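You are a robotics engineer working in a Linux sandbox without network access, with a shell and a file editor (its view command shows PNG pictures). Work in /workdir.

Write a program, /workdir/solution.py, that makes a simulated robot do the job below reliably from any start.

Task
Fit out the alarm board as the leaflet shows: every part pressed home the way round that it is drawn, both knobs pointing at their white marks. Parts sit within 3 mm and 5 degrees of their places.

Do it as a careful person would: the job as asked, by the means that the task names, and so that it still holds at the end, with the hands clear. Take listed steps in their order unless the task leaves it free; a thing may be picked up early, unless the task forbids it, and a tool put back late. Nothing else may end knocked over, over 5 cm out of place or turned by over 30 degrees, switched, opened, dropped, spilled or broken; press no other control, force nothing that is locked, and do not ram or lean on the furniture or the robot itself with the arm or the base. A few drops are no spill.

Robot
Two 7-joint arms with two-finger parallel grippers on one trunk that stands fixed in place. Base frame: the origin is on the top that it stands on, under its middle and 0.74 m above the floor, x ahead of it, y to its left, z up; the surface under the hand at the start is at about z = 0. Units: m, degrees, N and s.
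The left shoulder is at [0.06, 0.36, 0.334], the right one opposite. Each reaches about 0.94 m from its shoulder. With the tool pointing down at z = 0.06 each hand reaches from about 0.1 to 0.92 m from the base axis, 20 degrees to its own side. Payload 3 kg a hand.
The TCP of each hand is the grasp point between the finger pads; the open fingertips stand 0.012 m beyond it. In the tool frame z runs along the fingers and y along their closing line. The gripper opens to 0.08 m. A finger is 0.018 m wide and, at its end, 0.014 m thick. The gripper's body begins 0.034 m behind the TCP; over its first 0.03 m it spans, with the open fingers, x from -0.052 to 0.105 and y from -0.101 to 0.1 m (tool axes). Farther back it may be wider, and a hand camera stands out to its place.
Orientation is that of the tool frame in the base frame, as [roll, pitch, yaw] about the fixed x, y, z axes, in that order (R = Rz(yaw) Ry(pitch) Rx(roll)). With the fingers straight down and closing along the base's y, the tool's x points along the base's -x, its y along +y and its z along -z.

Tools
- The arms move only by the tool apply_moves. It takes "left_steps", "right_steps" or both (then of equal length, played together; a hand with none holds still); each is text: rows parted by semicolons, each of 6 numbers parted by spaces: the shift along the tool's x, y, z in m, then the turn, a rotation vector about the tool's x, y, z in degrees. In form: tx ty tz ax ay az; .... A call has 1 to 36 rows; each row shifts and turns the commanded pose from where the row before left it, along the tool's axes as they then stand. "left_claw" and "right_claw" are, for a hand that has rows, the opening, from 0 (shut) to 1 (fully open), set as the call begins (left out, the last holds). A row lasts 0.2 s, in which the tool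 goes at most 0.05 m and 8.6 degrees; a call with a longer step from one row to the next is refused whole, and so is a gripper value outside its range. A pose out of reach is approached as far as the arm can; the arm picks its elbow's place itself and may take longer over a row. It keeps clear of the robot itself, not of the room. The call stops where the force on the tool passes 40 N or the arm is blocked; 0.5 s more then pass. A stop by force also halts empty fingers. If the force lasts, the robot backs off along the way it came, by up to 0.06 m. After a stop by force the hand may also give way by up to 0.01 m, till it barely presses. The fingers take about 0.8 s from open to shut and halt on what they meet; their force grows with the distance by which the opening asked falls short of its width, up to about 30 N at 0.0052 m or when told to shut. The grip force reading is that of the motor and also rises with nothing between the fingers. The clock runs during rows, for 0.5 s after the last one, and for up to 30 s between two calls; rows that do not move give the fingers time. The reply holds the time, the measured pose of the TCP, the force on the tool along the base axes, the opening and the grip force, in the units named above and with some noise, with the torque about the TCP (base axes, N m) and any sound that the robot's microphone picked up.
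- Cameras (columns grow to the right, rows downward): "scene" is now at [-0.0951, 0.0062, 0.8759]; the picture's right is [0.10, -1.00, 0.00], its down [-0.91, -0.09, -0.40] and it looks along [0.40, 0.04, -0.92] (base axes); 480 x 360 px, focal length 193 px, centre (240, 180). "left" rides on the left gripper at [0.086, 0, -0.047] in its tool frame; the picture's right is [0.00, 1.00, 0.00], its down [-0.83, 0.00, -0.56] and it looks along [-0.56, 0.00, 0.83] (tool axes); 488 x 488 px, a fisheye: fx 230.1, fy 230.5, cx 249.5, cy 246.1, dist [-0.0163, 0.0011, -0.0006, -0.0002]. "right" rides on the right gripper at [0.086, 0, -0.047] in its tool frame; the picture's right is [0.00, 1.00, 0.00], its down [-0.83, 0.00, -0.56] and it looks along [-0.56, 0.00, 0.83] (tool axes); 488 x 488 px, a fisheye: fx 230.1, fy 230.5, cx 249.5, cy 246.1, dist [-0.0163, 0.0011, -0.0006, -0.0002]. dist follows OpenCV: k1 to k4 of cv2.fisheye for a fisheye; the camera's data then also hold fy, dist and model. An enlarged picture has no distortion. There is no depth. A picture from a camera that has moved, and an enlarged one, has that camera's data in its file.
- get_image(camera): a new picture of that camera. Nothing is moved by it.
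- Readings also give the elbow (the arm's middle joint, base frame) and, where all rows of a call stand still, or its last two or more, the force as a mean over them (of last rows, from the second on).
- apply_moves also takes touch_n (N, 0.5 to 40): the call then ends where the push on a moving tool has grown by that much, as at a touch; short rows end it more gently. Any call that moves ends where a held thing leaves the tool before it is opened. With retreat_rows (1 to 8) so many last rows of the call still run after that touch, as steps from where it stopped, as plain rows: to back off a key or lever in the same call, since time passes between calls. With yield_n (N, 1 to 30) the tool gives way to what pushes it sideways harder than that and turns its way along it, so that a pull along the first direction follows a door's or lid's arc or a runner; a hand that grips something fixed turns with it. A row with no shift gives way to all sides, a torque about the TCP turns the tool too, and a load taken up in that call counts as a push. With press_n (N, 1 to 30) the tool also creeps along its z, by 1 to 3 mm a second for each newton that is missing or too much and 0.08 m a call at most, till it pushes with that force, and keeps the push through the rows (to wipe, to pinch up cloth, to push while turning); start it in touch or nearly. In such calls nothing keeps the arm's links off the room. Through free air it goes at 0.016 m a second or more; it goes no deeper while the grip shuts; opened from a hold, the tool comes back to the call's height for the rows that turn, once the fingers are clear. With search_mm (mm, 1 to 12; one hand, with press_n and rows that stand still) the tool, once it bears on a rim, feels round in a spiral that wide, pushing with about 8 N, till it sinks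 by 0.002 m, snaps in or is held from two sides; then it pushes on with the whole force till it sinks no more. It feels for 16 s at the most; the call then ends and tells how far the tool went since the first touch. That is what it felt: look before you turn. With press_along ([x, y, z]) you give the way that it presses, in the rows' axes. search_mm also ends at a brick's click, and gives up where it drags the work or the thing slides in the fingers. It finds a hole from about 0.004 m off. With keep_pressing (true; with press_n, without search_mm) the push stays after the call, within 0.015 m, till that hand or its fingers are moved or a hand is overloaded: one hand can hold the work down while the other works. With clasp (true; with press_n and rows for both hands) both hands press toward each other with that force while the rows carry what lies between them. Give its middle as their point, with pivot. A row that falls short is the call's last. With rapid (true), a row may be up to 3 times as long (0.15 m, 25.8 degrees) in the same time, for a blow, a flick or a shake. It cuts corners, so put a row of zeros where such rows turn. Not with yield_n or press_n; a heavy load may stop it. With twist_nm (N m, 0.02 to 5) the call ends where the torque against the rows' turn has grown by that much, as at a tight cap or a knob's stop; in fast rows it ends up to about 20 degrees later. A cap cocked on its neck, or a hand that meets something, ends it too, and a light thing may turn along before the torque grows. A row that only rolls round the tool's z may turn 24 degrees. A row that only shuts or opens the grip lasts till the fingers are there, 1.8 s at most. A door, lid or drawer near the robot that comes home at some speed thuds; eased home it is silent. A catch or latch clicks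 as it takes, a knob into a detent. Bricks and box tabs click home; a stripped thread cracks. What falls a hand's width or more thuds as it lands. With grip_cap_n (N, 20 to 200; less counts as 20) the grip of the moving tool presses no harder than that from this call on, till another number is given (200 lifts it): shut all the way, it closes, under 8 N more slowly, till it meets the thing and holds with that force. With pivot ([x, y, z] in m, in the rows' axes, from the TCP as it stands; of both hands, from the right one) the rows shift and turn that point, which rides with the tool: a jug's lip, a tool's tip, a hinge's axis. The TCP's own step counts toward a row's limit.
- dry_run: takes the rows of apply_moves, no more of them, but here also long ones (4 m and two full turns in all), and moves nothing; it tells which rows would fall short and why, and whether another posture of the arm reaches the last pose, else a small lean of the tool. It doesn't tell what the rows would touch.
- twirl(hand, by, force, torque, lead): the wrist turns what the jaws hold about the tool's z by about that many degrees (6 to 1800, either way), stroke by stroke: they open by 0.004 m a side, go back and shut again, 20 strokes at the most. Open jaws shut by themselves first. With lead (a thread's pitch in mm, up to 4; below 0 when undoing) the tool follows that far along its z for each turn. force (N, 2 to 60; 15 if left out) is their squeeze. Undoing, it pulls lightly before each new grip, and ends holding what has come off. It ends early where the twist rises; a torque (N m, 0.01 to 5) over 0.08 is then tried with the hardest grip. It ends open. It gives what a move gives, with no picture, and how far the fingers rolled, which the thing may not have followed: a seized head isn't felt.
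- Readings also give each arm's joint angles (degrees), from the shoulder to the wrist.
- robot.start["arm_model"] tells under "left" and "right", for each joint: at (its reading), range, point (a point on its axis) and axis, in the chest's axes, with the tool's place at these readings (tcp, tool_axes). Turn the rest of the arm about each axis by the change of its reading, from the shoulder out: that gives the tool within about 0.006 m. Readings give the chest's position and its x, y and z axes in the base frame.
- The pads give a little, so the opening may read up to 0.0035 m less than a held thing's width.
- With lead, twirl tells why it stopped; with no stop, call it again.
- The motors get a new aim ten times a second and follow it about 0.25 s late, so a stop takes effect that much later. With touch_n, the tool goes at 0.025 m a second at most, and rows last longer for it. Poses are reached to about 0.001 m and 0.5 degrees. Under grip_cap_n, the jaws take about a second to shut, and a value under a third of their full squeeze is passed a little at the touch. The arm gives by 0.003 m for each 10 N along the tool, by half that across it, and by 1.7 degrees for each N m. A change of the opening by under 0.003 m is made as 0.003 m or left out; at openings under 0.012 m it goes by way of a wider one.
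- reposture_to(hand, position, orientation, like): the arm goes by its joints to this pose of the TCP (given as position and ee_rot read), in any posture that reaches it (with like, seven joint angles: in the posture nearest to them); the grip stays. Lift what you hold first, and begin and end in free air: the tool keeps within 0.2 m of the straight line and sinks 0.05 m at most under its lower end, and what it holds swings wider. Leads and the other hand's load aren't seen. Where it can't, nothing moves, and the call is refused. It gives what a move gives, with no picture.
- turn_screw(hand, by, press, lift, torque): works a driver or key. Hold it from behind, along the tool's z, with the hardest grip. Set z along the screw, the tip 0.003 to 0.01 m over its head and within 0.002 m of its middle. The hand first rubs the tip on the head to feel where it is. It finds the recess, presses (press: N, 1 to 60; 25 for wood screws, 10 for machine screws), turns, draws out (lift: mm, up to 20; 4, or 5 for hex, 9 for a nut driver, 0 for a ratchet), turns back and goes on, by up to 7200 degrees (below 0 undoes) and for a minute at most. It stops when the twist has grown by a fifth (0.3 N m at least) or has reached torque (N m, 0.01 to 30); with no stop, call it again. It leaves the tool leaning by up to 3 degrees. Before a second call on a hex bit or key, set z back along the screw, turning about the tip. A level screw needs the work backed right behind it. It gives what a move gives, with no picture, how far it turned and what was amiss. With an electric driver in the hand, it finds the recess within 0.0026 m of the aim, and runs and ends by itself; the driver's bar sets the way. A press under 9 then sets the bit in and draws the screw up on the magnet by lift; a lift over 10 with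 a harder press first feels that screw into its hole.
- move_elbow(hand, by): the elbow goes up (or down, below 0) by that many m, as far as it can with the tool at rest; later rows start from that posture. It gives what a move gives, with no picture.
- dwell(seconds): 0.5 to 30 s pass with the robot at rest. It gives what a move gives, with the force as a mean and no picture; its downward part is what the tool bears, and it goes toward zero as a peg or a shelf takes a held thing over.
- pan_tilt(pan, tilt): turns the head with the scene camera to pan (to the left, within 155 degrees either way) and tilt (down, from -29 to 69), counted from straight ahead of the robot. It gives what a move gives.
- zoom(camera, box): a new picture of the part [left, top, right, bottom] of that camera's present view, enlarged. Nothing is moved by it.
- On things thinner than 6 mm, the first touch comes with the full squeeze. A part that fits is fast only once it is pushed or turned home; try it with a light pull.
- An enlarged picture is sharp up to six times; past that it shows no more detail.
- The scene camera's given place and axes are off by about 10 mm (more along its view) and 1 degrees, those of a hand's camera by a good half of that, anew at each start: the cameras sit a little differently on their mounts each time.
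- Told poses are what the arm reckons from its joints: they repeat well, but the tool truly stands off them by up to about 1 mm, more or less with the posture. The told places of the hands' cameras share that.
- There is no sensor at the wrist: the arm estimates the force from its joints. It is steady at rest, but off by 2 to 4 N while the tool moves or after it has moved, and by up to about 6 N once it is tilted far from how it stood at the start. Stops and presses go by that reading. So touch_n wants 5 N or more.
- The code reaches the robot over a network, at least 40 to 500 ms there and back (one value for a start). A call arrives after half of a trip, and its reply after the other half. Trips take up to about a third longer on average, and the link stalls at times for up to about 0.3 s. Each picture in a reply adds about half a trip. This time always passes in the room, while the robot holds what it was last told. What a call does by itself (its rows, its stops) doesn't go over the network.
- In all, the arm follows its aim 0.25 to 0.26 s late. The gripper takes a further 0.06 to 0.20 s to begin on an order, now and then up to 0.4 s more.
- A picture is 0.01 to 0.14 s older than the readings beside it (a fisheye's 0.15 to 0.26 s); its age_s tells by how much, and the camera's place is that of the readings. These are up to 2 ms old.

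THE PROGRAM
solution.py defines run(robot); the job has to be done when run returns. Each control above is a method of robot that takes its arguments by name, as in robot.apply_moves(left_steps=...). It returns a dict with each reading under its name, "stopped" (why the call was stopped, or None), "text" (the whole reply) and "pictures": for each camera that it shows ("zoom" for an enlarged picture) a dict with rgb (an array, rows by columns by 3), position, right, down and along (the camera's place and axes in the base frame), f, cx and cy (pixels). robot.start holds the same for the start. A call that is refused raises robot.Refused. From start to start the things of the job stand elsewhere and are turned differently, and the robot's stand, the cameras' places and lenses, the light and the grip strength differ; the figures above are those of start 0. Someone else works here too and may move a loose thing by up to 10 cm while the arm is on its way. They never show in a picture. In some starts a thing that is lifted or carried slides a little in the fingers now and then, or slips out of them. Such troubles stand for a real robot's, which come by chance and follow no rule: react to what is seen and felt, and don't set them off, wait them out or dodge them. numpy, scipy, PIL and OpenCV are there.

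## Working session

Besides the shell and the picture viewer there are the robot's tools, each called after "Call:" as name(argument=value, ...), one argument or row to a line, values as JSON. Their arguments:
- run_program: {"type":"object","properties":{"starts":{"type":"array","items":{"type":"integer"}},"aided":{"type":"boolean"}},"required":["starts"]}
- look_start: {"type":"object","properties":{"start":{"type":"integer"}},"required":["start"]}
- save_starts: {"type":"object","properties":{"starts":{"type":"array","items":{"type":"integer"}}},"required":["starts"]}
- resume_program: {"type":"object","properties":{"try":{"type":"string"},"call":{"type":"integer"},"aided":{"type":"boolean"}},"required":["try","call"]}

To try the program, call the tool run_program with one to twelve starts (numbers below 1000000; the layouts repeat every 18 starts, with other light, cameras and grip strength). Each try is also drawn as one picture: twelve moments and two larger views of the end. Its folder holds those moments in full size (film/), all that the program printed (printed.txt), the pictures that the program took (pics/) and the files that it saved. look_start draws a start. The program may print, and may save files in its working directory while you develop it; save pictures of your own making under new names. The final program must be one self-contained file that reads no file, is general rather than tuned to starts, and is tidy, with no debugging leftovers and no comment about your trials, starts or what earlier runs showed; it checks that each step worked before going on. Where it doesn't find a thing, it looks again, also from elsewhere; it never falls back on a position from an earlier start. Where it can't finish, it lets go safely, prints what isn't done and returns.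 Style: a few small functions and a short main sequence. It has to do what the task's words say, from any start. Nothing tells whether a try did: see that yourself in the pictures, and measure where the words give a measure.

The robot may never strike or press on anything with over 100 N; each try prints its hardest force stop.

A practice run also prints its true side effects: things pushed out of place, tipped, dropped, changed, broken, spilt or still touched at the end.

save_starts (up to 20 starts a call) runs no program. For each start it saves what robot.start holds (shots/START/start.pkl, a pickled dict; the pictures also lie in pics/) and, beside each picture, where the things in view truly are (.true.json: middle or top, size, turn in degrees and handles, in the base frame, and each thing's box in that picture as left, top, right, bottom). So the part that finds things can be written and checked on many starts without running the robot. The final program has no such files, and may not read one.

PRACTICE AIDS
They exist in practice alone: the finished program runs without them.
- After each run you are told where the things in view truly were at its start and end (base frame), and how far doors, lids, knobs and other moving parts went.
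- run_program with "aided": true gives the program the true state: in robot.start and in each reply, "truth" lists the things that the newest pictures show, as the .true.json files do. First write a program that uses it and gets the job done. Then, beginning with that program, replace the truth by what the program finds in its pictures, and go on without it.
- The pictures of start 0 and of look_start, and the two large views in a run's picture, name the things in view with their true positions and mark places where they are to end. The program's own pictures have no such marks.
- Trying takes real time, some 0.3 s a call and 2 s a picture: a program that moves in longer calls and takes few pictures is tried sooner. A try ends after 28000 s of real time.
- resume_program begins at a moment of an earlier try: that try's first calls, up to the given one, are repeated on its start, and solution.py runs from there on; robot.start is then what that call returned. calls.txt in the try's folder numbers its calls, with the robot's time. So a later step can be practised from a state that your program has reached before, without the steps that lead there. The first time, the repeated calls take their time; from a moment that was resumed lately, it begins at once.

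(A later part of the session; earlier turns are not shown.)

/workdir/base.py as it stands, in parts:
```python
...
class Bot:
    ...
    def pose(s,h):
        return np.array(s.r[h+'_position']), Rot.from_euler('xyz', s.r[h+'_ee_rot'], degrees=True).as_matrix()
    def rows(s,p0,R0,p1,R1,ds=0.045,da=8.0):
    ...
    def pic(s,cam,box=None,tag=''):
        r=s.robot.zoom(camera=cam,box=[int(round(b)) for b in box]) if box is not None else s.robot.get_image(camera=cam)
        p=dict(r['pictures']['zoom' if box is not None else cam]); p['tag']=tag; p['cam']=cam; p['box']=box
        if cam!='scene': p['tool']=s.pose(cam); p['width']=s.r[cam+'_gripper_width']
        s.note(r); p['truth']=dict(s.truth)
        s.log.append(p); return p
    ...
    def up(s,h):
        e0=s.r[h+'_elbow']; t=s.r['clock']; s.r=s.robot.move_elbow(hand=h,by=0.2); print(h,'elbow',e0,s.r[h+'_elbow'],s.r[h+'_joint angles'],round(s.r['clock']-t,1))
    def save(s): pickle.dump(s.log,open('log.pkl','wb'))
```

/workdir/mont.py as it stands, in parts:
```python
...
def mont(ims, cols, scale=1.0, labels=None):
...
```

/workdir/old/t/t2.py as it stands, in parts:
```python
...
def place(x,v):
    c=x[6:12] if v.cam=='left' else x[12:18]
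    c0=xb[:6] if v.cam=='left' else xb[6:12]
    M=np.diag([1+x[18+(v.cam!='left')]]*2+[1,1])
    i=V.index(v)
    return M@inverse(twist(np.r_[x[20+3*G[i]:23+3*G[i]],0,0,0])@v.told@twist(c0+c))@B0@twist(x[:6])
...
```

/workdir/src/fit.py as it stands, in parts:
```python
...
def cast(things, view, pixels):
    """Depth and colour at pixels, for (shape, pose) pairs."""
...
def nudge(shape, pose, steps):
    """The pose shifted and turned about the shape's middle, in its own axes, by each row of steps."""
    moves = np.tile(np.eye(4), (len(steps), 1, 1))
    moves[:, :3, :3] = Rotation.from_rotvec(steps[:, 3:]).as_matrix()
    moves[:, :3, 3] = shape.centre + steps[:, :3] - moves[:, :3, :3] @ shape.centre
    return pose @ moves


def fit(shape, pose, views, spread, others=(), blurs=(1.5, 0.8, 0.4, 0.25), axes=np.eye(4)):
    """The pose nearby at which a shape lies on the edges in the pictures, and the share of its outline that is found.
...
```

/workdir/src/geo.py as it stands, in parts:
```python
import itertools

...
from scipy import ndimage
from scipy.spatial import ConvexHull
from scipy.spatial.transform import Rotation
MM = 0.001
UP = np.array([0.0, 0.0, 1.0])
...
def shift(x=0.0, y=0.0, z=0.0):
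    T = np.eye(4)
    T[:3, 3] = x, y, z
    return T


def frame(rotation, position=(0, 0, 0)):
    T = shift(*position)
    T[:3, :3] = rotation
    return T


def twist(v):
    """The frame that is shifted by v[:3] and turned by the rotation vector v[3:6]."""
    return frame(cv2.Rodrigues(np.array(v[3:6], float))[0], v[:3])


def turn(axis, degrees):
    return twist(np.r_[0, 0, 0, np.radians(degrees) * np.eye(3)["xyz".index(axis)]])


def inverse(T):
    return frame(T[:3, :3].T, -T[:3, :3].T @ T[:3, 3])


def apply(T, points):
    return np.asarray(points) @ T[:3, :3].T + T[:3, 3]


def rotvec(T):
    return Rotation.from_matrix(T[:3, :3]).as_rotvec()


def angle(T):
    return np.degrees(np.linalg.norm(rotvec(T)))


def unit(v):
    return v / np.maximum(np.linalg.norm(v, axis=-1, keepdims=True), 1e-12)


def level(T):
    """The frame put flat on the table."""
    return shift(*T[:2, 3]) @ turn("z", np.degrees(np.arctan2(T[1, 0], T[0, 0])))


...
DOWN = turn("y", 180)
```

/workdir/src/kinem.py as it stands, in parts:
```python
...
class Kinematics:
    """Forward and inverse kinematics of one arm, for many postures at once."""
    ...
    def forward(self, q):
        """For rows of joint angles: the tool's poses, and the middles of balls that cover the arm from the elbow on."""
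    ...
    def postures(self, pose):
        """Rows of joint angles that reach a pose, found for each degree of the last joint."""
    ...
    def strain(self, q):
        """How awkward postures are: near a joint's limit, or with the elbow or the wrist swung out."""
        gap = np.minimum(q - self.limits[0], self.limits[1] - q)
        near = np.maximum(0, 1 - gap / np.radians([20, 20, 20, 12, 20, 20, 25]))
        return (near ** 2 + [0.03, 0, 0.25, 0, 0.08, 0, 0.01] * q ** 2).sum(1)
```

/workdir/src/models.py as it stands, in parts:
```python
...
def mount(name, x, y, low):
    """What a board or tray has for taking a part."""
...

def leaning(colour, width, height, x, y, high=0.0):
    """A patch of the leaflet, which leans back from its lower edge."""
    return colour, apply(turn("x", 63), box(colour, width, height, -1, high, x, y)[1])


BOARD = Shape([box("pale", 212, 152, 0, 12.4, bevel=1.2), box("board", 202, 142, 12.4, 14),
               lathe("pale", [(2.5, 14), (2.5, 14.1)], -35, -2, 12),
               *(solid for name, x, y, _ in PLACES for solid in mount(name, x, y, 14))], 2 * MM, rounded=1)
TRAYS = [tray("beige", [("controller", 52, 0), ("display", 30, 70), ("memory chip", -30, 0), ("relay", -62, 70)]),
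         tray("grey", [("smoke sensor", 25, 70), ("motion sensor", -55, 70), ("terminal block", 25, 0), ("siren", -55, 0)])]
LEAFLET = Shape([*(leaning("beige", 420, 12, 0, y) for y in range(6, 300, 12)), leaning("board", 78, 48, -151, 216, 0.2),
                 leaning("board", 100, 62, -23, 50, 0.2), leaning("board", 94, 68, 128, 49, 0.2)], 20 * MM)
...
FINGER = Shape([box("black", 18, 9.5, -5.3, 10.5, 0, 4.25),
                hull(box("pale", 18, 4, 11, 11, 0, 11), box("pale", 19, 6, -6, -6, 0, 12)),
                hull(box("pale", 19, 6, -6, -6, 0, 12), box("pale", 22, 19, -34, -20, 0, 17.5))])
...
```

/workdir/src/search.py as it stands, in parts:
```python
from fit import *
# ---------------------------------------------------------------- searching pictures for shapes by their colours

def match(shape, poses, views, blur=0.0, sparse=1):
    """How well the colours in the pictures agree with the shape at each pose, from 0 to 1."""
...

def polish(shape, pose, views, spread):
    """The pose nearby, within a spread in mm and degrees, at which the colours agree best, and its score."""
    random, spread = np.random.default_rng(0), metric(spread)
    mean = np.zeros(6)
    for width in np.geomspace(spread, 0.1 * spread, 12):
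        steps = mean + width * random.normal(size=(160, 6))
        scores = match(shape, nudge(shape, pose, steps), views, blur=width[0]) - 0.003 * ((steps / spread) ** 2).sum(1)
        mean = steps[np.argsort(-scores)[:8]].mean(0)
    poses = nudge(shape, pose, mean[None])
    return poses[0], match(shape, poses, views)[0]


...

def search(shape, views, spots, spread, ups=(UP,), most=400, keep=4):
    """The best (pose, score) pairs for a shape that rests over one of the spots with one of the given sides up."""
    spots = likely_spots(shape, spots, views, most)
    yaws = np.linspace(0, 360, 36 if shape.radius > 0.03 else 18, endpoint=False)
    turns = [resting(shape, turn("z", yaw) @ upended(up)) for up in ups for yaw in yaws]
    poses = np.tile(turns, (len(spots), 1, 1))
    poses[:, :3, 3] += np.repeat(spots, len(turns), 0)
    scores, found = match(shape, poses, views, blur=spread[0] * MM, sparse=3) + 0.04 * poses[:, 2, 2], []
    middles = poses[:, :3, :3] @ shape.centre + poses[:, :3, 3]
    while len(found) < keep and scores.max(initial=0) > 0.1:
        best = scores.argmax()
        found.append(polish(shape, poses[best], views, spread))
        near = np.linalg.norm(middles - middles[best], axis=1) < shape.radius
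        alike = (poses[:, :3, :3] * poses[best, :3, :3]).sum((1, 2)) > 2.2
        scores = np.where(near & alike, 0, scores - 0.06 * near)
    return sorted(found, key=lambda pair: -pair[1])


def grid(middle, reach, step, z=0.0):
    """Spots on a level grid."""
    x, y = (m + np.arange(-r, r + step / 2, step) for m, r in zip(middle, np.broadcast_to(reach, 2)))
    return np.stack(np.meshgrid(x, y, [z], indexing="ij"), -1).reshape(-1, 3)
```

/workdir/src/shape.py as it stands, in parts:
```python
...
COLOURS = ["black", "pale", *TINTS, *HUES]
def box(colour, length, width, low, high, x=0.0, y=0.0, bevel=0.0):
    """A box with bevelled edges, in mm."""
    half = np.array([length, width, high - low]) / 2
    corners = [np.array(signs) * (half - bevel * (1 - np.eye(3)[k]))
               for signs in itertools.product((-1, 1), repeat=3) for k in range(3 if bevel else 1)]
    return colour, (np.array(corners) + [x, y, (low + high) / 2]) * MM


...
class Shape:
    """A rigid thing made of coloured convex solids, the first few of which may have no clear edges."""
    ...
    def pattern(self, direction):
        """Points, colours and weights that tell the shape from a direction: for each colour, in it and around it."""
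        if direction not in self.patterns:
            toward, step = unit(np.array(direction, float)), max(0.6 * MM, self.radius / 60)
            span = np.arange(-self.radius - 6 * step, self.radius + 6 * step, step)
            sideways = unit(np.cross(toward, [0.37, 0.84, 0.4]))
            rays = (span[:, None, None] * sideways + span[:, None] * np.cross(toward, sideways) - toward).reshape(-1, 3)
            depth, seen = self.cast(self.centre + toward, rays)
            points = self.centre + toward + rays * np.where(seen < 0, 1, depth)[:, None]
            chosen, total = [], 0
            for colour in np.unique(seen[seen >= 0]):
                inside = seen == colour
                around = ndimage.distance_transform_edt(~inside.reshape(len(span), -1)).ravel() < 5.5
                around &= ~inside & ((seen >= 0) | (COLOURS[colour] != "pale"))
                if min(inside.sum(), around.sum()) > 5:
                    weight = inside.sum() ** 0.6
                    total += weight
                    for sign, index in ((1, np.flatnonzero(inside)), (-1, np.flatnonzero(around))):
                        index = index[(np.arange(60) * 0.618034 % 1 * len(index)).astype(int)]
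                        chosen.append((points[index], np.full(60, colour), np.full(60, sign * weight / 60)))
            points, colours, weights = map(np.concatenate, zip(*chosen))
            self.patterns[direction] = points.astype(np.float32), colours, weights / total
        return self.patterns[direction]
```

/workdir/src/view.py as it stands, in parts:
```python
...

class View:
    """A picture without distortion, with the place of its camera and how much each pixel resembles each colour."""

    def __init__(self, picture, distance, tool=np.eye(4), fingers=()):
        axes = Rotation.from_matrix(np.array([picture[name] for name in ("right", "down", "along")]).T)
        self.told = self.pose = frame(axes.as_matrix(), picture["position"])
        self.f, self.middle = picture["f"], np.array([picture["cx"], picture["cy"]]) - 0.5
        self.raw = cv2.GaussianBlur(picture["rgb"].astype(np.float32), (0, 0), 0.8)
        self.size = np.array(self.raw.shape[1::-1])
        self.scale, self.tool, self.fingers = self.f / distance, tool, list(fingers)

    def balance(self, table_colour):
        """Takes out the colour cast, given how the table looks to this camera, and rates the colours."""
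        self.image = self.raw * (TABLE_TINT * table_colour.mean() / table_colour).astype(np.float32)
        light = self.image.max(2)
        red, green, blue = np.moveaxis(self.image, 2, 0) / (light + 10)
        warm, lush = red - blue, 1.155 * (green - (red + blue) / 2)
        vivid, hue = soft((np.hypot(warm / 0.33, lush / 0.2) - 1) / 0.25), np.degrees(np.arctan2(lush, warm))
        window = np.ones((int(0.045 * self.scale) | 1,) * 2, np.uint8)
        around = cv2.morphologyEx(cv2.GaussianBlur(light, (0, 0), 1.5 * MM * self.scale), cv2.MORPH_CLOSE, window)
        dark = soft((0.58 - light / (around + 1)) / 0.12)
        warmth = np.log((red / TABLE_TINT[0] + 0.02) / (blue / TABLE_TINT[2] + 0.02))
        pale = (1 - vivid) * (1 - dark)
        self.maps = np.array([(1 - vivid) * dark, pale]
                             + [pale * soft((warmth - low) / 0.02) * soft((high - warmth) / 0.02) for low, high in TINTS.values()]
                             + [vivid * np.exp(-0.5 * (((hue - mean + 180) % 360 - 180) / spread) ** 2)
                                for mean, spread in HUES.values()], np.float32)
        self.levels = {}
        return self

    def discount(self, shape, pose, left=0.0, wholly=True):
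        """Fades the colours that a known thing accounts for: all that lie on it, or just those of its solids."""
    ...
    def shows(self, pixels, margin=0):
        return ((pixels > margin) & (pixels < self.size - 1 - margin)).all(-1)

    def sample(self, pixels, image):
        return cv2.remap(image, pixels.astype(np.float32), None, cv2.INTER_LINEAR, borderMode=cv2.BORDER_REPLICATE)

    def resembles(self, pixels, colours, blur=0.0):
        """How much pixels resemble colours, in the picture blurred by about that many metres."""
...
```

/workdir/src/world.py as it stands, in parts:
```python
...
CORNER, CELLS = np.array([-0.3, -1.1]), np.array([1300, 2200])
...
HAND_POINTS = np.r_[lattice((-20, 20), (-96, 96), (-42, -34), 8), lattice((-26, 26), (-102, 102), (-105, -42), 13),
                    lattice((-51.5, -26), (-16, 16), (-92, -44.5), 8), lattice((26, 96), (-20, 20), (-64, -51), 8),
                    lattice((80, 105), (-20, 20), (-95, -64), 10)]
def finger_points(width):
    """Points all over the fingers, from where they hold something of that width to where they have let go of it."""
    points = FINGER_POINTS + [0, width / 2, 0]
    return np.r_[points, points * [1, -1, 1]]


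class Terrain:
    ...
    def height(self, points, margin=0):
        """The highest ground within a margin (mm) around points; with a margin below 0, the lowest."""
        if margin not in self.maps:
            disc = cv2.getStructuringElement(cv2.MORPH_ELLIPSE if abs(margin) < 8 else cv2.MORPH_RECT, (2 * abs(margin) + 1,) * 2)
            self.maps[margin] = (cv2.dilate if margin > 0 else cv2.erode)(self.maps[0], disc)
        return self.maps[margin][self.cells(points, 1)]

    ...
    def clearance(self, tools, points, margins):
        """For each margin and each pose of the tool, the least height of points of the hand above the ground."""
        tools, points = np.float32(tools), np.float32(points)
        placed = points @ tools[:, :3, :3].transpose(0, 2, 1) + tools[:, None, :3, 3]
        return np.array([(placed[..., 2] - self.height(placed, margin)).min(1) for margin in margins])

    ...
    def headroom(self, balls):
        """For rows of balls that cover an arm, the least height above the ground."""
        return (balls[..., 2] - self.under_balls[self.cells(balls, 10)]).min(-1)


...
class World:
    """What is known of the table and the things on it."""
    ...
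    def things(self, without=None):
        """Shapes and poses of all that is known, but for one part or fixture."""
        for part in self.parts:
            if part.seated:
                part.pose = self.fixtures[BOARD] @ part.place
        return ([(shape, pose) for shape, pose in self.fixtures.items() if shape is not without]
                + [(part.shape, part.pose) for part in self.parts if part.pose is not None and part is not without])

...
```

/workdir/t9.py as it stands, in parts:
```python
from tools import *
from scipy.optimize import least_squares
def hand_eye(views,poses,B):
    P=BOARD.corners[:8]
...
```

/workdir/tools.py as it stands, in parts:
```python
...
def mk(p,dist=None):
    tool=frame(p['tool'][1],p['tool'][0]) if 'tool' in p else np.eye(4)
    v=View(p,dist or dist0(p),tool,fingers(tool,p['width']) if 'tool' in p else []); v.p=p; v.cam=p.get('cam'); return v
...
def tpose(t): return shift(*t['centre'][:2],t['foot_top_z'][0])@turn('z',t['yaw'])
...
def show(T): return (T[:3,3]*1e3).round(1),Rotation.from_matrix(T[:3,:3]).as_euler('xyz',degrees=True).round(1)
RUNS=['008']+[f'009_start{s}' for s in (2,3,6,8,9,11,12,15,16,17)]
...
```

```bash
cd /workdir && cat > src/arm.py <<'E'
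from world import *
from view import *
from kinem import *
# ---------------------------------------------------------------- an arm with its gripper and camera

LIFT = 0.055
STILL = np.zeros((1, 6))


class Trouble(Exception):
    """A step did not work."""


def raised(tool, height):
    """The tool drawn back as steeply as it can be without its fingers moving sideways."""
    return shift(*height * unit(UP - tool[2, 1] * tool[:3, 1])) @ tool


class Arm:
    def __init__(self, robot, side):
        self.robot, self.side, self.kinematics = robot, side, Kinematics(robot.start, side)
        self.read(robot.start)
        self.lens = robot.start["pictures"][side]
        self.camera = inverse(self.pose) @ camera_pose(self.lens)
        self.correction, self.table_colour = np.eye(4), None
        y = self.kinematics.points[0, 1]
        self.parking, self.other_shoulder = shift(0.36, y, 0.55) @ DOWN, np.array([[0.06, k - y, 0.334] for k in (-0.06, 0.06)])
        self.part, self.held = None, None

    def read(self, reply):
        attitude = Rotation.from_euler("xyz", reply[self.side + "_ee_rot"], degrees=True)
        self.pose = frame(attitude.as_matrix(), reply[self.side + "_position"])
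        self.joints, self.width = np.radians(reply[self.side + "_joint angles"]), reply[self.side + "_gripper_width"]
        return reply

    def move(self, rows, **options):
        options[self.side + "_steps"] = "; ".join(" ".join(f"{value:.6f}" for value in row) for row in rows)
        return self.read(self.robot.apply_moves(**options))

    def grip(self, width):
        return self.move(STILL, **{self.side + "_claw": float(np.clip(width / 0.08, 0, 1))})

    def slide(self, target, step=0.012, **options):
        """Moves the tool straight to a pose."""
        change = inverse(self.pose) @ target
        count = int(min(35, max(np.linalg.norm(change[:3, 3]) / step, angle(change) / 4))) + 1
        spin = rotvec(change) / count
        return self.move([np.r_[change[:3, 3] / count @ twist(np.r_[0, 0, 0, k * spin])[:3, :3], np.degrees(spin)]
                          for k in range(count)], **options)

    def arrive(self, target, **options):
        """Moves the tool straight to a pose that it should reach freely."""
        reply = self.slide(target, **options)
        if reply["stopped"] or np.linalg.norm(self.pose[:3, 3] - target[:3, 3]) > 3 * MM:
            raise Trouble(f"the {self.side} hand did not get through")

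    def press(self, force, **options):
        """Pushes straight down."""
        return self.move(STILL.repeat(8, 0), press_n=force, press_along=(-self.pose[2, :3]).tolist(), **options)

    def room(self, balls, terrain):
        apart = np.linalg.norm(balls[:, :, None] - self.other_shoulder, axis=3).min((1, 2))
        return np.minimum(terrain.headroom(balls), apart - 0.145)

    def reach(self, pose, terrain, like=None):
        """The cost of the best posture for a pose, infinite if there is none, and its joint angles."""
        options = self.kinematics.postures(pose)
        costs = self.kinematics.strain(options) + (0 if like is None else ((options - like) ** 2).sum(1))
        best = np.argsort(costs)[:90:3]
        if not len(best):
            return np.inf, None
        room = self.room(self.kinematics.forward(options[best])[1], terrain)
        costs = costs[best] + np.where(room < 0, np.inf, np.maximum(0, 1 - room / 0.04))
        return costs.min(), options[best[costs.argmin()]]

    def reach_down(self, pose, terrain):
        """The same for a pose that is approached from above; the joint angles are those up there."""
        cost, low = self.reach(pose, terrain)
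        if cost > 2.5:
            return np.inf, None
        more, high = self.reach(raised(pose, LIFT), terrain, low)
        return (cost + more if more < cost + 1 else np.inf), high

    def route(self, goal, lift, pull):
        """Postures on a straight way to a goal, kept up by lift and drawn toward the robot by pull."""
        first, last = self.kinematics.forward(np.array([self.joints, goal]))[0][:, :3, 3]
        count = int(max(np.linalg.norm(last - first) / 0.18, np.abs(goal - self.joints).max() / 1.2, pull > 0)) + 1
        stops = []
        for share in np.linspace(0, 1, count + 1):
            between, point = self.joints + share * (goal - self.joints), first + share * (last - first)
            pose = self.kinematics.forward(between[None])[0][0]
            pose[:3, 3] = point[0] - pull * np.sin(np.pi * share), point[1], max(point[2], min(first[2], last[2]) + lift)
            if 0 < share < 1 or pose[2, 3] > point[2] + 0.01:
                options = self.kinematics.postures(pose)
                stops.append(options[((options - between) ** 2).sum(1).argmin()] if len(options) else between)
        return [*stops, goal]

    def risk(self, stops, terrain):
        """A cost for the stretches of a route that come close to something; infinite if it would touch."""
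        path = np.concatenate([np.linspace(a, b, int(np.abs(b - a).max() / 0.025) + 2) for a, b in zip([self.joints, *stops], stops)])
        tools, balls = self.kinematics.forward(path)
        load = apply(self.held, self.part.shape.corners) if self.part else np.zeros((0, 3))
        near, far = terrain.clearance(tools, np.r_[HAND_POINTS, finger_points(self.width), load], (5, 20))
        room = self.room(balls, terrain)
        touching = (near < 3 * MM) | (room < -5 * MM)
        return np.inf if touching[touching.argmin():].any() else np.sum((far < 0.014) | (room < 0.01))

    def travel(self, goal, terrain):
        """Takes the arm to a posture by the safest of several routes."""
        ways = [(lift, pull) for lift in (0, 0.03, 0.07, 0.14, 0.26) for pull in (0, 0.08, -0.08)]
        for _ in range(3):
            routes = [self.route(goal, *way) for way in ways]
            risks = [self.risk(stops, terrain) + 40 * lift + 30 * abs(pull) for stops, (lift, pull) in zip(routes, ways)]
            if min(risks) == np.inf:
                break
            try:
                for joints in routes[np.argmin(risks)]:
                    self.swing(joints)
                return
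            except self.robot.Refused:
                del ways[np.argmin(risks)]
        raise Trouble(f"the {self.side} arm found no way")

    def swing(self, joints):
        pose = self.kinematics.forward(joints[None])[0][0]
        attitude = Rotation.from_matrix(pose[:3, :3]).as_euler("xyz", degrees=True)
        reply = self.read(self.robot.reposture_to(hand=self.side, position=pose[:3, 3].tolist(), orientation=attitude.tolist(),
                                                  like=np.degrees(joints).tolist()))
        if reply["stopped"]:
            raise Trouble(f"the {self.side} arm was stopped on its way")

    def park(self, terrain):
        if np.linalg.norm(self.pose[:3, 3] - self.parking[:3, 3]) > 0.01:
            options = self.kinematics.postures(self.parking)
            self.travel(options[self.kinematics.strain(options).argmin()], terrain)

    def picture(self, point, radius):
        """An enlarged view of what lies within a radius of a point."""
        self.read(self.robot.dwell(seconds=0.5))
        seen = apply(inverse(self.pose @ self.correction @ self.camera), point)
        half = int(np.clip(self.lens["f"] * np.arctan(radius / np.linalg.norm(seen)), 41, 140))
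        middle = self.lens["f"] * np.arccos(unit(seen)[2]) * unit(seen[:2]) + [self.lens["cx"], self.lens["cy"]]
        column, row = np.clip(middle, half, len(self.lens["rgb"]) - half).astype(int).tolist()
        reply = self.robot.zoom(camera=self.side, box=[column - half, row - half, column + half, row + half])
        fingers = [(FINGER, self.pose @ turn("z", way) @ shift(0, self.width / 2)) for way in (0, 180)]
        view = View(reply["pictures"]["zoom"], seen[2], self.pose, fingers).correct(self.correction)
        return view if self.table_colour is None else view.balance(self.table_colour)
E
python3 - <<'E'
s=open('/workdir/src/view.py').read()
s=s.replace('''class View:''','''def camera_pose(picture):
    axes = Rotation.from_matrix(np.array([picture[name] for name in ("right", "down", "along")]).T)
    return frame(axes.as_matrix(), picture["position"])


class View:''')
s=s.replace('''        axes = Rotation.from_matrix(np.array([picture[name] for name in ("right", "down", "along")]).T)
        self.told = self.pose = frame(axes.as_matrix(), picture["position"])
''','''        self.told = self.pose = camera_pose(picture)
''')
s=s.replace('''    def balance(self''','''    def correct(self, correction):
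        """Puts the camera where it truly sits on its mount."""
        self.pose = self.tool @ correction @ inverse(self.tool) @ self.told
        return self

    def colour_at(self, points):
        """The usual colour of those of the points that show."""
        pixels = self.pixels(points)
        colours = self.sample(pixels[None, self.shows(pixels)], self.raw)[0] + 1
        return np.median(colours / colours.mean(1, keepdims=True), 0)

    def balance(self''')
open('/workdir/src/view.py','w').write(s)
s=open('/workdir/src/search.py').read()
s=s.replace('''def polish(''','''def evidence(shape, pose, views, others):
    """How much of the pictures a shape explains by its colours, less what speaks against it, in units of its own size."""
    total = 0.0
    for view in views:
        span = np.linspace(-1.2, 1.2, 70) * shape.radius * view.scale
        pixels = view.pixels(apply(pose, shape.centre)) + np.stack(np.meshgrid(span, span), -1).reshape(-1, 2)
        pixels = pixels[view.shows(pixels)]
        depth, colour = cast([(shape, pose)], view, pixels)
        pixels, depth, colour = (row[colour >= 0] for row in (pixels, depth, colour))
        if len(pixels):
            seen = cast([*others, *view.fingers], view, pixels)[0] > depth - 3 * MM
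            total += (view.resembles(pixels, colour) - 0.35)[seen].sum() / 70 ** 2 * 5
    return total / len(views)


def polish(''')
open('/workdir/src/search.py','w').write(s)
E
cat > src/look.py <<'E'
from arm import *
from search import *
# ---------------------------------------------------------------- finding things

SIDES = np.r_[np.eye(3), -np.eye(3)]
SLANTS = unit(np.array([up for up in itertools.product((-1.0, 0.0, 1.0), repeat=3) if 0 < np.abs(up).sum() < 3]))


class Head:
    """The scene camera."""

    def __init__(self, robot):
        robot.pan_tilt(pan=0, tilt=62)
        self.robot, self.correction = robot, np.eye(4)
        self.whole = View(robot.get_image(camera="scene")["pictures"]["scene"], 1.0)
        self.table_colour = self.whole.colour_at(grid((0.14, 0), (0.05, 0.2), 0.01))

    def picture(self, points, zoom):
        """A view of the area that some points span, pieced together from enlarged pictures."""
        pixels, tile = self.whole.correct(self.correction).pixels(points).clip(0, self.whole.size), self.whole.size // zoom
        counts = np.ceil(np.ptp(pixels, axis=0) / tile).astype(int)
        corner = np.clip((pixels.min(0) + pixels.max(0) - counts * tile) / 2, 0, self.whole.size - counts * tile).astype(int)
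        tiles = [[self.robot.zoom(camera="scene", box=np.r_[corner + tile * (i, j), corner + tile * (i + 1, j + 1)].tolist())
                  ["pictures"]["zoom"] for i in range(counts[0])] for j in range(counts[1])]
        rgb = np.vstack([np.hstack([picture["rgb"] for picture in row]) for row in tiles])
        return View({**tiles[0][0], "rgb": rgb}, 0.95).correct(self.correction).balance(self.table_colour)


def map_ground(world, view):
    """Finds the bare table, the walls at its far and right edges, and the cloths on it."""
    spots = grid(CORNER + CELLS * MM / 2, CELLS * MM / 2 - MM, 2 * MM)
    pixels, size = view.pixels(spots), tuple(CELLS // 2)
    table, cloth = ((sum(view.resembles(pixels, COLOURS.index(name)) for name in names) * view.shows(pixels) > 0.5)
                    .reshape(size).astype(np.uint8) for names in (["table"], ["rust", "orange", "yellow"]))
    table, cloth = (cv2.morphologyEx(mask, cv2.MORPH_OPEN, cv2.getStructuringElement(cv2.MORPH_ELLIPSE, (k, k)))
                    for mask, k in ((table, 7), (cv2.morphologyEx(cloth, cv2.MORPH_CLOSE, np.ones((3, 3))), 17)))
    far, right = np.flatnonzero(table.sum(1) > 100)[-1], np.flatnonzero(table.sum(0) > 60)[0]
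    heights = np.where(cloth, np.minimum(0.014 + MM * cv2.distanceTransform(cloth, cv2.DIST_L2, 3), 0.035), 0)
    heights[far - 5:], heights[:, :right + 5] = 2, 2
    world.ground = heights.astype(np.float32).repeat(2, 0).repeat(2, 1)
    world.bare = spots[cv2.erode(table, np.ones((9, 9))).ravel() > 0][::20]


def find_fixtures(world, view):
    """Finds the leaflet, the board and the trays."""
    for shape in (LEAFLET, BOARD, *TRAYS):
        found = search(shape, [view], grid((0.4, 0), (0.32, 0.6), 0.012), [10, 10, 4, 0.3, 0.3, 5])
        if not found or found[0][1] < 0.3:
            raise Trouble("the leaflet, the board or a tray is not to be seen")
        poses = [level(pose) for pose, _ in found] + ([world.fixtures[shape]] if shape in world.fixtures else [])
        world.fixtures[shape] = poses[0]
        if shape is BOARD:
            fits = [fit(shape, pose, [view], [5, 5, 5, 0.5, 0.5, 3], blurs=(4, 3, 2, 2)) for pose in poses]
            world.fixtures[shape] = level(max(fits, key=lambda pair: pair[1] + match(shape, pair[0][None], [view])[0])[0])
        view.discount(shape, world.fixtures[shape])


def overview(job):
    job.use(None)
    view = job.head.picture(grid((0.45, 0), (0.45, 0.9), 0.15), 2)
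    map_ground(job.world, view)
    find_fixtures(job.world, view)


def refit(world, shape, views, blurs):
    """Fits the board or a tray anew, near where it was. Gives its pose in these views, or None."""
    pose, share = fit(shape, world.fixtures[shape], views, [3, 3, 1, 0.3, 0.3, 1], world.things(without=shape), blurs)
    if share > 0.5:
        world.fixtures[shape] = level(pose)
        return pose


def floor_spots(terrain, middle, reach, step):
    """Spots on the table, the trays and the board."""
    spots = grid(middle, reach, step)
    spots[:, 2] = terrain.height(spots, -8)
    return spots[spots[:, 2] < 0.02]


def find_parts(world, view, parts):
    """Looks for parts all over a view. The clearest is taken first, so that nothing is taken for two parts."""
    for part in parts:
        part.pose = None
    for shape, pose in world.things():
        view.discount(shape, pose, *((0.3, False) if shape is BOARD or shape in TRAYS else ()))
    spots = floor_spots(world.terrain(), (0.35, 0), (0.35, 0.75), 4 * MM)
    spots = spots[view.shows(view.pixels(spots))]
    guesses = {shape: [pose for pose, _ in search(shape, [view], spots, [3, 3, 3, 15, 15, 15], SIDES, keep=6)]
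               for shape in {part.shape for part in parts}}
    waiting = [part for part in parts if guesses[part.shape]]
    while waiting:
        scores = [match(part.shape, np.array(guesses[part.shape]), [view]) for part in waiting]
        best = np.argmax([row.max() for row in scores])
        if scores[best].max() < 0.35:
            break
        part = waiting.pop(best)
        part.pose = guesses[part.shape][scores[best].argmax()]
        view.discount(part.shape, part.pose)


def survey(job):
    """Finds everything anew with the scene camera."""
    overview(job)
    world = job.world
    view = job.head.picture(np.r_[grid((0.33, 0), (0.28, 0.6), 0.04)], 6)
    for shape in (BOARD, *TRAYS):
        refit(world, shape, [view], (6, 4, 2, 1.5, 1))
    find_parts(world, view, [part for part in world.parts if not part.seated])


def hunt(job, part):
    """Looks for a part with the hands' cameras, first where the shoulders hide the table."""
    world = job.world
    spots = floor_spots(world.terrain(), (0.36, 0), (0.24, 0.64), 0.16)
    for spot in sorted(spots, key=lambda spot: np.hypot(spot[0], abs(spot[1]) - 0.4)):
        with contextlib.suppress(Trouble):
            find_parts(world, look(job, spot, 0.14, 0.26), [other for other in world.parts if other.pose is None])
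        if part.pose is not None:
            return
    raise Trouble("it is nowhere to be seen")


def look(job, point, radius, distance, earlier=(), arms=None):
    """Brings a hand's camera to about that distance from a point, on another side than in earlier views, for a view."""
    tools, costs = [], []
    for lean, sight, farther in itertools.product((0, -20, 20, -40), (10, 30, 45), (1, 1.25, 1.6)):
        spot = job.arms[0].camera[:3, 3] + farther * distance * turn("y", -sight)[:3, 2]
        for yaw in range(0, 360, 24):
            tools.append(shift(*point) @ turn("z", yaw) @ turn("y", lean) @ DOWN @ shift(*-spot))
            costs.append(abs(lean) / 60 + abs(sight - lean - 32) / 30 + 2 * (farther - 1))
    tools, terrain = np.array(tools), job.world.terrain()
    sights = unit((tools @ job.arms[0].camera)[:, :3, 3] - point)
    for view in earlier:
        costs += 4 * np.exp(-np.sum((sights - unit(view.pose[:3, 3] - point)) ** 2, 1) / 0.35)
    near, far = terrain.clearance(tools, np.r_[HAND_POINTS, finger_points(0.08)], (25, 45))
    costs += np.where(near < 0.02, np.inf, far < 0.025)
    for _, arm, _, joints in job.choices(arms or job.arms, tools, costs, terrain, Arm.reach)[:3]:
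        job.use(arm)
        if arm.width < 0.07:
            arm.grip(0.08)
        with contextlib.suppress(NoWay):
            arm.travel(joints, terrain)
            return arm.picture(point, radius)
    raise Trouble("no camera gets near enough")


def settle(world, part, views):
    """Finds exactly how a part lies in close views of it."""
    shape, others = part.shape, world.things(without=part)
    spots = floor_spots(world.terrain(without=part), part.middle[:2], 0.021, 3 * MM)
    guesses = [part.pose] + [pose for pose, _ in search(shape, views, spots, [3, 3, 3, 15, 15, 15], SLANTS, most=100)]
    rated = []
    for _ in range(2):
        for guess in guesses:
            pose, share = fit(shape, guess, views, [3, 3, 3, 10, 10, 10], others, (2.5, 1.5, 0.8, 0.4, 0.3))
            rated.append((share + evidence(shape, pose, views, others), share, pose))
        _, share, pose = max(rated, key=lambda row: row[0])
        guesses = nudge(shape, pose, np.outer([1, 2, 3], [0, 0, 0, 0, 0, np.pi / 2]))
    if share < 0.5:
        raise Trouble("it is not where it was")
    part.pose = pose


def examine(job, part):
    """Looks closely at a part and its surroundings from two sides."""
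    world, views = job.world, []
    for _ in range(2):
        views.append(look(job, part.middle, part.shape.radius + 0.04, 0.14, views))
    for shape in TRAYS:
        if np.linalg.norm(world.fixtures[shape][:3, 3] - part.middle) < 0.2:
            refit(world, shape, views, (3, 2, 1, 0.5))
    settle(world, part, views)
    for other in world.parts:
        if other is not part and other.pose is not None and not other.seated and np.linalg.norm(other.middle - part.middle) < 0.06:
            with contextlib.suppress(Trouble):
                settle(world, other, views)
    return views


# ---------------------------------------------------------------- calibration

def sight_board(view, guess):
    """The board's pose in a view of a camera that may sit some way off its told place."""
    poses = [polish(BOARD, guess, [view], [8, 8, 8, 1, 1, 2])[0]]
    poses += [pose for pose, _ in search(BOARD, [view], grid(guess[:2, 3], 0.048, 0.008), [7, 7, 8, 1, 1, 5], keep=2)]
    fits = [fit(BOARD, pose, [view], [5, 5, 8, 2, 2, 3], blurs=(4, 3, 2, 1, 0.5, 0.3)) for pose in poses]
    pose, share = max(fits, key=lambda pair: pair[1])
    return pose if share > 0.55 else None


def hand_eye(sightings, board):
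    """The camera's correction and the board's pose that agree best with (view, points on the board, their pixels)."""
    def poses(x):
        return twist(x[:6]), board @ twist([x[6], x[7], 0, 0, 0, x[8]])

    def misses(x):
        correction, pose = poses(x)
        return np.concatenate([x[:6] / 0.03] + [(view.correct(correction).pixels(apply(pose, points)) - pixels).ravel()
                                                / view.scale / MM for view, points, pixels in sightings])
    result = least_squares(misses, np.zeros(9), loss="soft_l1", f_scale=0.5)
    if result.fun.std() > 0.8:
        raise Trouble("the views of the board do not agree")
    return poses(result.x)


def calibrate_hand(job, arm):
    """Finds where a hand's camera sits from views of the board."""
    world, views, sightings = job.world, [], []
    marks = grid((0, 0), (0.09, 0.045), 0.045, 0.02)
    for x, y, radius, distance in [(0, 0, 0.14, 0.24), *((x, y, 0.08, 0.15) for x, y in ((0.04, 0), (-0.04, 0), (0, 0.02), (0, -0.02)))]:
        view = look(job, apply(world.fixtures[BOARD], [x, y, 0.02]), radius, distance, views[1:], [arm])
        if not views:
            arm.table_colour = view.colour_at(world.bare)
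            view.balance(arm.table_colour)
        views.append(view)
        pose = sight_board(view, world.fixtures[BOARD])
        if pose is not None:
            pixels = view.pixels(apply(pose, marks))
            sightings.append((view, marks[view.shows(pixels)], pixels[view.shows(pixels)]))
            arm.correction, world.fixtures[BOARD] = hand_eye(sightings, level(pose))
    if len(sightings) < 4:
        raise Trouble("the board is not seen well")


def calibrate_head(job):
    """Finds where the scene camera sits from the board as the hands have seen it."""
    job.use(None)
    board = job.world.fixtures[BOARD]
    pose = sight_board(job.head.picture(grid(board[:2, 3], 0.14, 0.14), 6), board)
    if pose is None:
        raise Trouble("the board is not where it was")
    job.head.correction = board @ inverse(pose) @ job.head.correction
E
python3 - <<'E'
s=open('/workdir/src/arm.py').read()
s=s.replace('''def raised(''','''class NoWay(Trouble):
    """An arm cannot get to a posture."""


def raised(''').replace('raise Trouble(f"the {self.side} arm found no way")','raise NoWay(f"the {self.side} arm found no way")')
open('/workdir/src/arm.py','w').write(s)
s=open('/workdir/src/geo.py').read()
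s=s.replace('import itertools','import contextlib\nimport itertools').replace('from scipy.spatial import ConvexHull','from scipy.optimize import least_squares\nfrom scipy.spatial import ConvexHull')
open('/workdir/src/geo.py','w').write(s)
E
cat > t13.py <<'E'
from tools import *
from look import *
# offline test: overview from the 2x picture, survey from the old tiles pasted into one mosaic
def mosaic(ps):
    x0=max(p['cx'] for p in ps); y0=max(p['cy'] for p in ps)
    W=int(round(x0-min(p['cx'] for p in ps)))+480; H=int(round(y0-min(p['cy'] for p in ps)))+360
    rgb=np.zeros((H,W,3),np.uint8)+120
    for p in ps:
        M=np.float32([[1,0,x0-p['cx']],[0,1,y0-p['cy']]]); cv2.warpAffine(p['rgb'],M,(W,H),rgb,borderMode=cv2.BORDER_TRANSPARENT)
    return {**ps[0],'rgb':rgb,'cx':x0,'cy':y0}
NAMES={'controller':'controller module','relay':'blue relay','siren':'round siren','display':'display module','terminal block':'green terminal block','knob':'pointer knob'}
def truths(T,name): return [t for k,t in T.items() if k.startswith(NAMES.get(name,name))]
ims=[]
for run in RUNS:
    L=load(run); T=load(run,'truth.pkl'); cal,tc,Bs=pickle.load(open('tmp/cals.pkl','rb'))[run]; t0=time.time()
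    w=World(); v=mk(L[0],0.95); col=v.colour_at(grid((0.14,0),(0.05,0.2),0.01))
    m=View(mosaic([p for p in L if p['tag']=='tile']),0.95).balance(col)
    P=sight_board(m,Bs['left']); X=Bs['left']@inverse(P); m.correct(X); v.correct(X).balance(col)
    map_ground(w,v); find_fixtures(w,v)
    e=[(w.fixtures[LEAFLET]@shift(0,.0965))[:2,3]-T['alarm leaflet']['centre'][:2]]
    ok=[refit(w,s,[m],(6,4,2,1.5,1)) is not None for s in (BOARD,*TRAYS)]
    e+=[w.fixtures[s][:2,3]-T[n]['centre'][:2] for s,n in zip((BOARD,*TRAYS),('alarm board','beige parts tray','grey parts tray'))]
    t1=time.time(); find_parts(w,m,w.parts); m.balance(col); out=[]
    for p in w.parts:
        if p.pose is None: out.append(p.name[:5]+':none'); continue
        d=min([np.linalg.norm(p.middle-t['centre']) for t in truths(T,p.name)]+[9])
        out.append('%s %.0f/%.2f'%(p.name[:3],d*1e3,match(p.shape,p.pose[None],[m])[0]))
    print(run[3:],(np.array(e).ravel()*1e3).round(0),all(ok),'%.0f+%.0fs'%(t1-t0,time.time()-t1)); print('   ',' '.join(out))
    if len(ims)<4: ims.append(cv2.applyColorMap((np.sqrt(w.terrain().maps[0].clip(0,.1)/.1)*255).astype(np.uint8)[1150:250:-2,1850:350:-2],cv2.COLORMAP_TURBO))
cv2.imwrite('tmp/a.png',mont(ims,2,1))
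E
time python3 t13.py
```

```text
Traceback (most recent call last):
  File "/workdir/t13.py", line 17, in <module>
    m=View(mosaic([p for p in L if p['tag']=='tile']),0.95).balance(col)
           ~~~~~~^^^^^^^^^^^^^^^^^^^^^^^^^^^^^^^^^^^^
  File "/workdir/t13.py", line 5, in mosaic
    x0=max(p['cx'] for p in ps); y0=max(p['cy'] for p in ps)
ValueError: max() iterable argument is empty

real	0m0.757s
user	0m0.595s
sys	0m0.079s
```

```bash
cd /workdir && sed -i 's/^for run in RUNS:/for run in RUNS[1:]:/' t13.py && time python3 t13.py
```

```text
_start2 [ 66. 327.  -3.  -1.   0.  -1.   2.   1.] False 3+8s
    mem 19/0.82 contr:none rel 6/0.85 sir 2/0.83 dis 2/0.67 smo 7/0.49 mot 315/0.52 ter 2/0.67 kno 4/0.72 kno 302/0.48 red 1/0.96 yel 1/0.96 gre 2/0.74
_start3 [  55. -148.    1.    1.    1.   -0.    5.    2.] False 2+6s
    mem 5/0.70 con 1/0.61 rel 6/0.75 sir 2/0.88 dis 1/0.65 smo 3/0.68 mot 291/0.62 ter 3/0.66 kno 3/0.78 kno 5/0.60 red 5/0.95 yel 5/0.95 gre 3/0.77
_start6 [  33. -397.    0.    1.    1.    1.   -5.    2.] False 2+5s
    mem 4/0.74 con 3/0.57 rel 6/0.75 sir 506/0.80 displ:none smoke:none mot 432/0.22 termi:none kno 3/0.71 kno 304/0.67 red k:none yello:none gre 556/0.59
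_start8 [-337.  359.    1.   -0.  272. -453.   11.    0.] False 2+6s
    mem 796/0.60 contr:none rel 168/0.60 sir 80/0.73 displ:none smo 2/0.61 mot 406/0.54 ter 482/0.49 kno 422/0.69 kno 455/0.40 red 545/0.78 yel 548/0.77 gre 173/0.73
_start9 [ 79. 254.   0.   0.  -2.   0.   4.   1.] False 2+2s
    memor:none contr:none relay:none siren:none displ:none smoke:none mot 635/0.12 termi:none knob:none knob:none red k:none yello:none green:noneTraceback (most recent call last):
  File "/workdir/t13.py", line 19, in <module>
    map_ground(w,v); find_fixtures(w,v)
                     ~~~~~~~~~~~~~^^^^^
  File "/workdir/src/look.py", line 49, in find_fixtures
    raise Trouble("the leaflet, the board or a tray is not to be seen")
arm.Trouble: the leaflet, the board or a tray is not to be seen

real	0m40.933s
user	0m39.896s
sys	0m1.047s
```

```bash
cd /workdir && python3 - <<'E'
from tools import *
from look import *
import models
def card(col): return Shape([*(leaning(col(y), 420, 12, 0, y) for y in range(6, 300, 12)), leaning("board", 78, 48, -151, 216, 0.2),leaning("board", 100, 62, -23, 50, 0.2), leaning("board", 94, 68, 128, 49, 0.2)], 20 * MM)
S=[LEAFLET,card(lambda y:'pale')]
for run in RUNS[:6]:
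    L=load(run); T=load(run,'truth.pkl'); v=mk(L[0],0.95); v.balance(v.colour_at(grid((0.14,0),(0.05,0.2),0.01)))
    P=tpose(T['alarm leaflet'])@shift(0,-.0965)
    for sh in S:
        t0=time.time(); p,s=polish(sh,P,[v],[10,10,4,.3,.3,5])
        F=search(sh,[v],grid((0.6,0),(0.14,0.4),0.012),[10,10,4,.3,.3,5],most=3000)
        print(run,round(s,2),show(inverse(P)@p)[0],[(round(f[1],2),show(inverse(P)@f[0])[0][:2].round(0).tolist(),int(show(inverse(P)@f[0])[1][2])) for f in F[:3]],round(time.time()-t0,1))
E
```

```text
008 0.38 [26.2 -3.9 -0.1] [(np.float64(0.46), [-308.0, 216.0], 164), (np.float64(0.44), [369.0, 114.0], -14), (np.float64(0.4), [53.0, 105.0], 161)] 0.4Traceback (most recent call last):
  File "<stdin>", line 11, in <module>
  File "/workdir/src/search.py", line 85, in search
    scores, found = match(shape, poses, views, blur=spread[0] * MM, sparse=3) + 0.04 * poses[:, 2, 2], []
                    ~~~~~^^^^^^^^^^^^^^^^^^^^^^^^^^^^^^^^^^^^^^^^^^^^^^^^^^^^
  File "/workdir/src/search.py", line 14, in match
    points, colours, weights = (row[::sparse] for row in shape.pattern(tuple(direction)))
                                                         ~~~~~~~~~~~~~^^^^^^^^^^^^^^^^^^
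  File "/workdir/src/shape.py", line 94, in pattern
    points, colours, weights = map(np.concatenate, zip(*chosen))
    ^^^^^^^^^^^^^^^^^^^^^^^^
ValueError: not enough values to unpack (expected 3, got 0)
```

```bash
cd /workdir && python3 - <<'E'
s=open('src/models.py').read()
s=s.replace('''def leaning(colour, width, height, x, y, high=0.0):''','''def leaning(colour, width, height, x, y, thick=1.0):''').replace("box(colour, width, height, -1, high, x, y)","box(colour, width, height, -thick / 2, thick / 2, x, y)")
s=s.replace('leaning("beige", 420','leaning("pale", 420').replace(", 0.2),\n                 leaning",", 2),\n                 leaning").replace("50, 0.2)","50, 2)").replace("49, 0.2)","49, 2)")
open('src/models.py','w').write(s)
s=open('src/shape.py').read()
s=s.replace("            chosen, total = [], 0\n","            chosen, total = [(points[:1], [0], [0])], 1e-6\n")
open('src/shape.py','w').write(s)
E
grep -n "LEAFLET" -A1 src/models.py; python3 - <<'E'
from tools import *
from look import *
for run in RUNS:
    L=load(run); T=load(run,'truth.pkl'); v=mk(L[0],0.95); v.balance(v.colour_at(grid((0.14,0),(0.05,0.2),0.01)))
    P=tpose(T['alarm leaflet'])@shift(0,-.0965)
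    for sh in [LEAFLET]:
        t0=time.time(); p,s=polish(sh,P,[v],[10,10,4,.3,.3,5])
        F=search(sh,[v],grid((0.6,0),(0.14,0.4),0.012),[10,10,4,.3,.3,5],most=3000)
        print(run,round(s,2),show(inverse(P)@p)[0],[(float(round(f[1],2)),show(inverse(P)@f[0])[0][:2].round(0).tolist(),int(show(inverse(P)@f[0])[1][2])) for f in F[:3]],round(time.time()-t0,1))
E
```

```text
72:LEAFLET = Shape([*(leaning("pale", 420, 12, 0, y) for y in range(6, 300, 12)), leaning("board", 78, 48, -151, 216, 2),
73-                 leaning("board", 100, 62, -23, 50, 2), leaning("board", 94, 68, 128, 49, 2)], 20 * MM)
008 0.58 [19.1 11.9  5.3] [(0.57, [22.0, 13.0], 2), (0.49, [-51.0, 121.0], 128), (0.47, [130.0, 75.0], -172)] 0.5
009_start2 0.61 [13.9 23.2  5.3] [(0.6, [17.0, 36.0], 2), (0.49, [126.0, 81.0], -178), (0.41, [79.0, -4.0], -93)] 0.3
009_start3 0.64 [11.7 -1.3  0.6] [(0.64, [12.0, -2.0], 2), (0.46, [-56.0, 98.0], 124), (0.45, [148.0, -8.0], 55)] 0.2
009_start6 0.58 [-3.8 13.1 -1.1] [(0.58, [-2.0, 14.0], 1), (0.55, [113.0, 7.0], -115), (0.47, [100.0, 57.0], -178)] 0.2
009_start8 0.57 [  3.8 -10.2  -3.2] [(0.57, [3.0, -11.0], 0), (0.47, [106.0, 44.0], -177), (0.41, [-6.0, 269.0], 179)] 0.3
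009_start9 0.59 [-10.2  -5.6  -2. ] [(0.59, [-11.0, -8.0], 0), (0.47, [93.0, 47.0], -176), (0.41, [135.0, -1.0], 57)] 0.3
009_start11 0.59 [-8.4  0.7 -0.1] [(0.6, [-9.0, 1.0], 0), (0.48, [93.0, 43.0], 179), (0.46, [-38.0, 246.0], 164)] 0.3
009_start12 0.59 [-12.6  30.2   3.2] [(0.58, [-9.0, 28.0], 2), (0.45, [100.0, 90.0], -172), (0.42, [-64.0, 282.0], 165)] 0.3
009_start15 0.61 [ 3.9  6.7 -0.8] [(0.6, [4.0, 7.0], 0), (0.49, [112.0, 60.0], -176), (0.42, [185.0, 68.0], 84)] 0.3
009_start16 0.61 [-10.4   5.4   0.3] [(0.62, [-10.0, 6.0], 0), (0.55, [-20.0, 3.0], -129), (0.47, [-67.0, 115.0], 132)] 0.3
009_start17 0.57 [10.5 16.5  3.8] [(0.54, [14.0, 28.0], 0), (0.49, [93.0, -37.0], -78), (0.46, [120.0, 60.0], 178)] 0.2
```

```bash
cd /workdir && python3 - <<'E'
s=open('src/search.py').read()
s=s.replace("ups=(UP,), most=400, keep=4):","ups=(UP,), yaws=None, most=400, keep=4):")
s=s.replace("    yaws = np.linspace(0, 360, 36 if shape.radius > 0.03 else 18, endpoint=False)\n","    yaws = yaws or range(0, 360, 10 if shape.radius > 0.03 else 20)\n")
open('src/search.py','w').write(s)
s=open('src/look.py').read()
s=s.replace('''        found = search(shape, [view], grid((0.4, 0), (0.32, 0.6), 0.012), [10, 10, 4, 0.3, 0.3, 5])
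''','''        middle, reach, yaws = ((0.62, 0), (0.2, 0.45), range(-120, -59, 5)) if shape is LEAFLET else ((0.36, 0), (0.26, 0.6), None)
        found = search(shape, [view], grid(middle, reach, 0.012), [10, 10, 4, 0.3, 0.3, 5], yaws=yaws, most=2500)
''')
open('src/look.py','w').write(s)
E
time python3 t13.py
```

```text
Traceback (most recent call last):
  File "/workdir/t13.py", line 19, in <module>
    map_ground(w,v); find_fixtures(w,v)
                     ~~~~~~~~~~~~~^^^^^
  File "/workdir/src/look.py", line 50, in find_fixtures
    raise Trouble("the leaflet, the board or a tray is not to be seen")
arm.Trouble: the leaflet, the board or a tray is not to be seen

real	0m2.492s
user	0m2.332s
sys	0m0.154s
```

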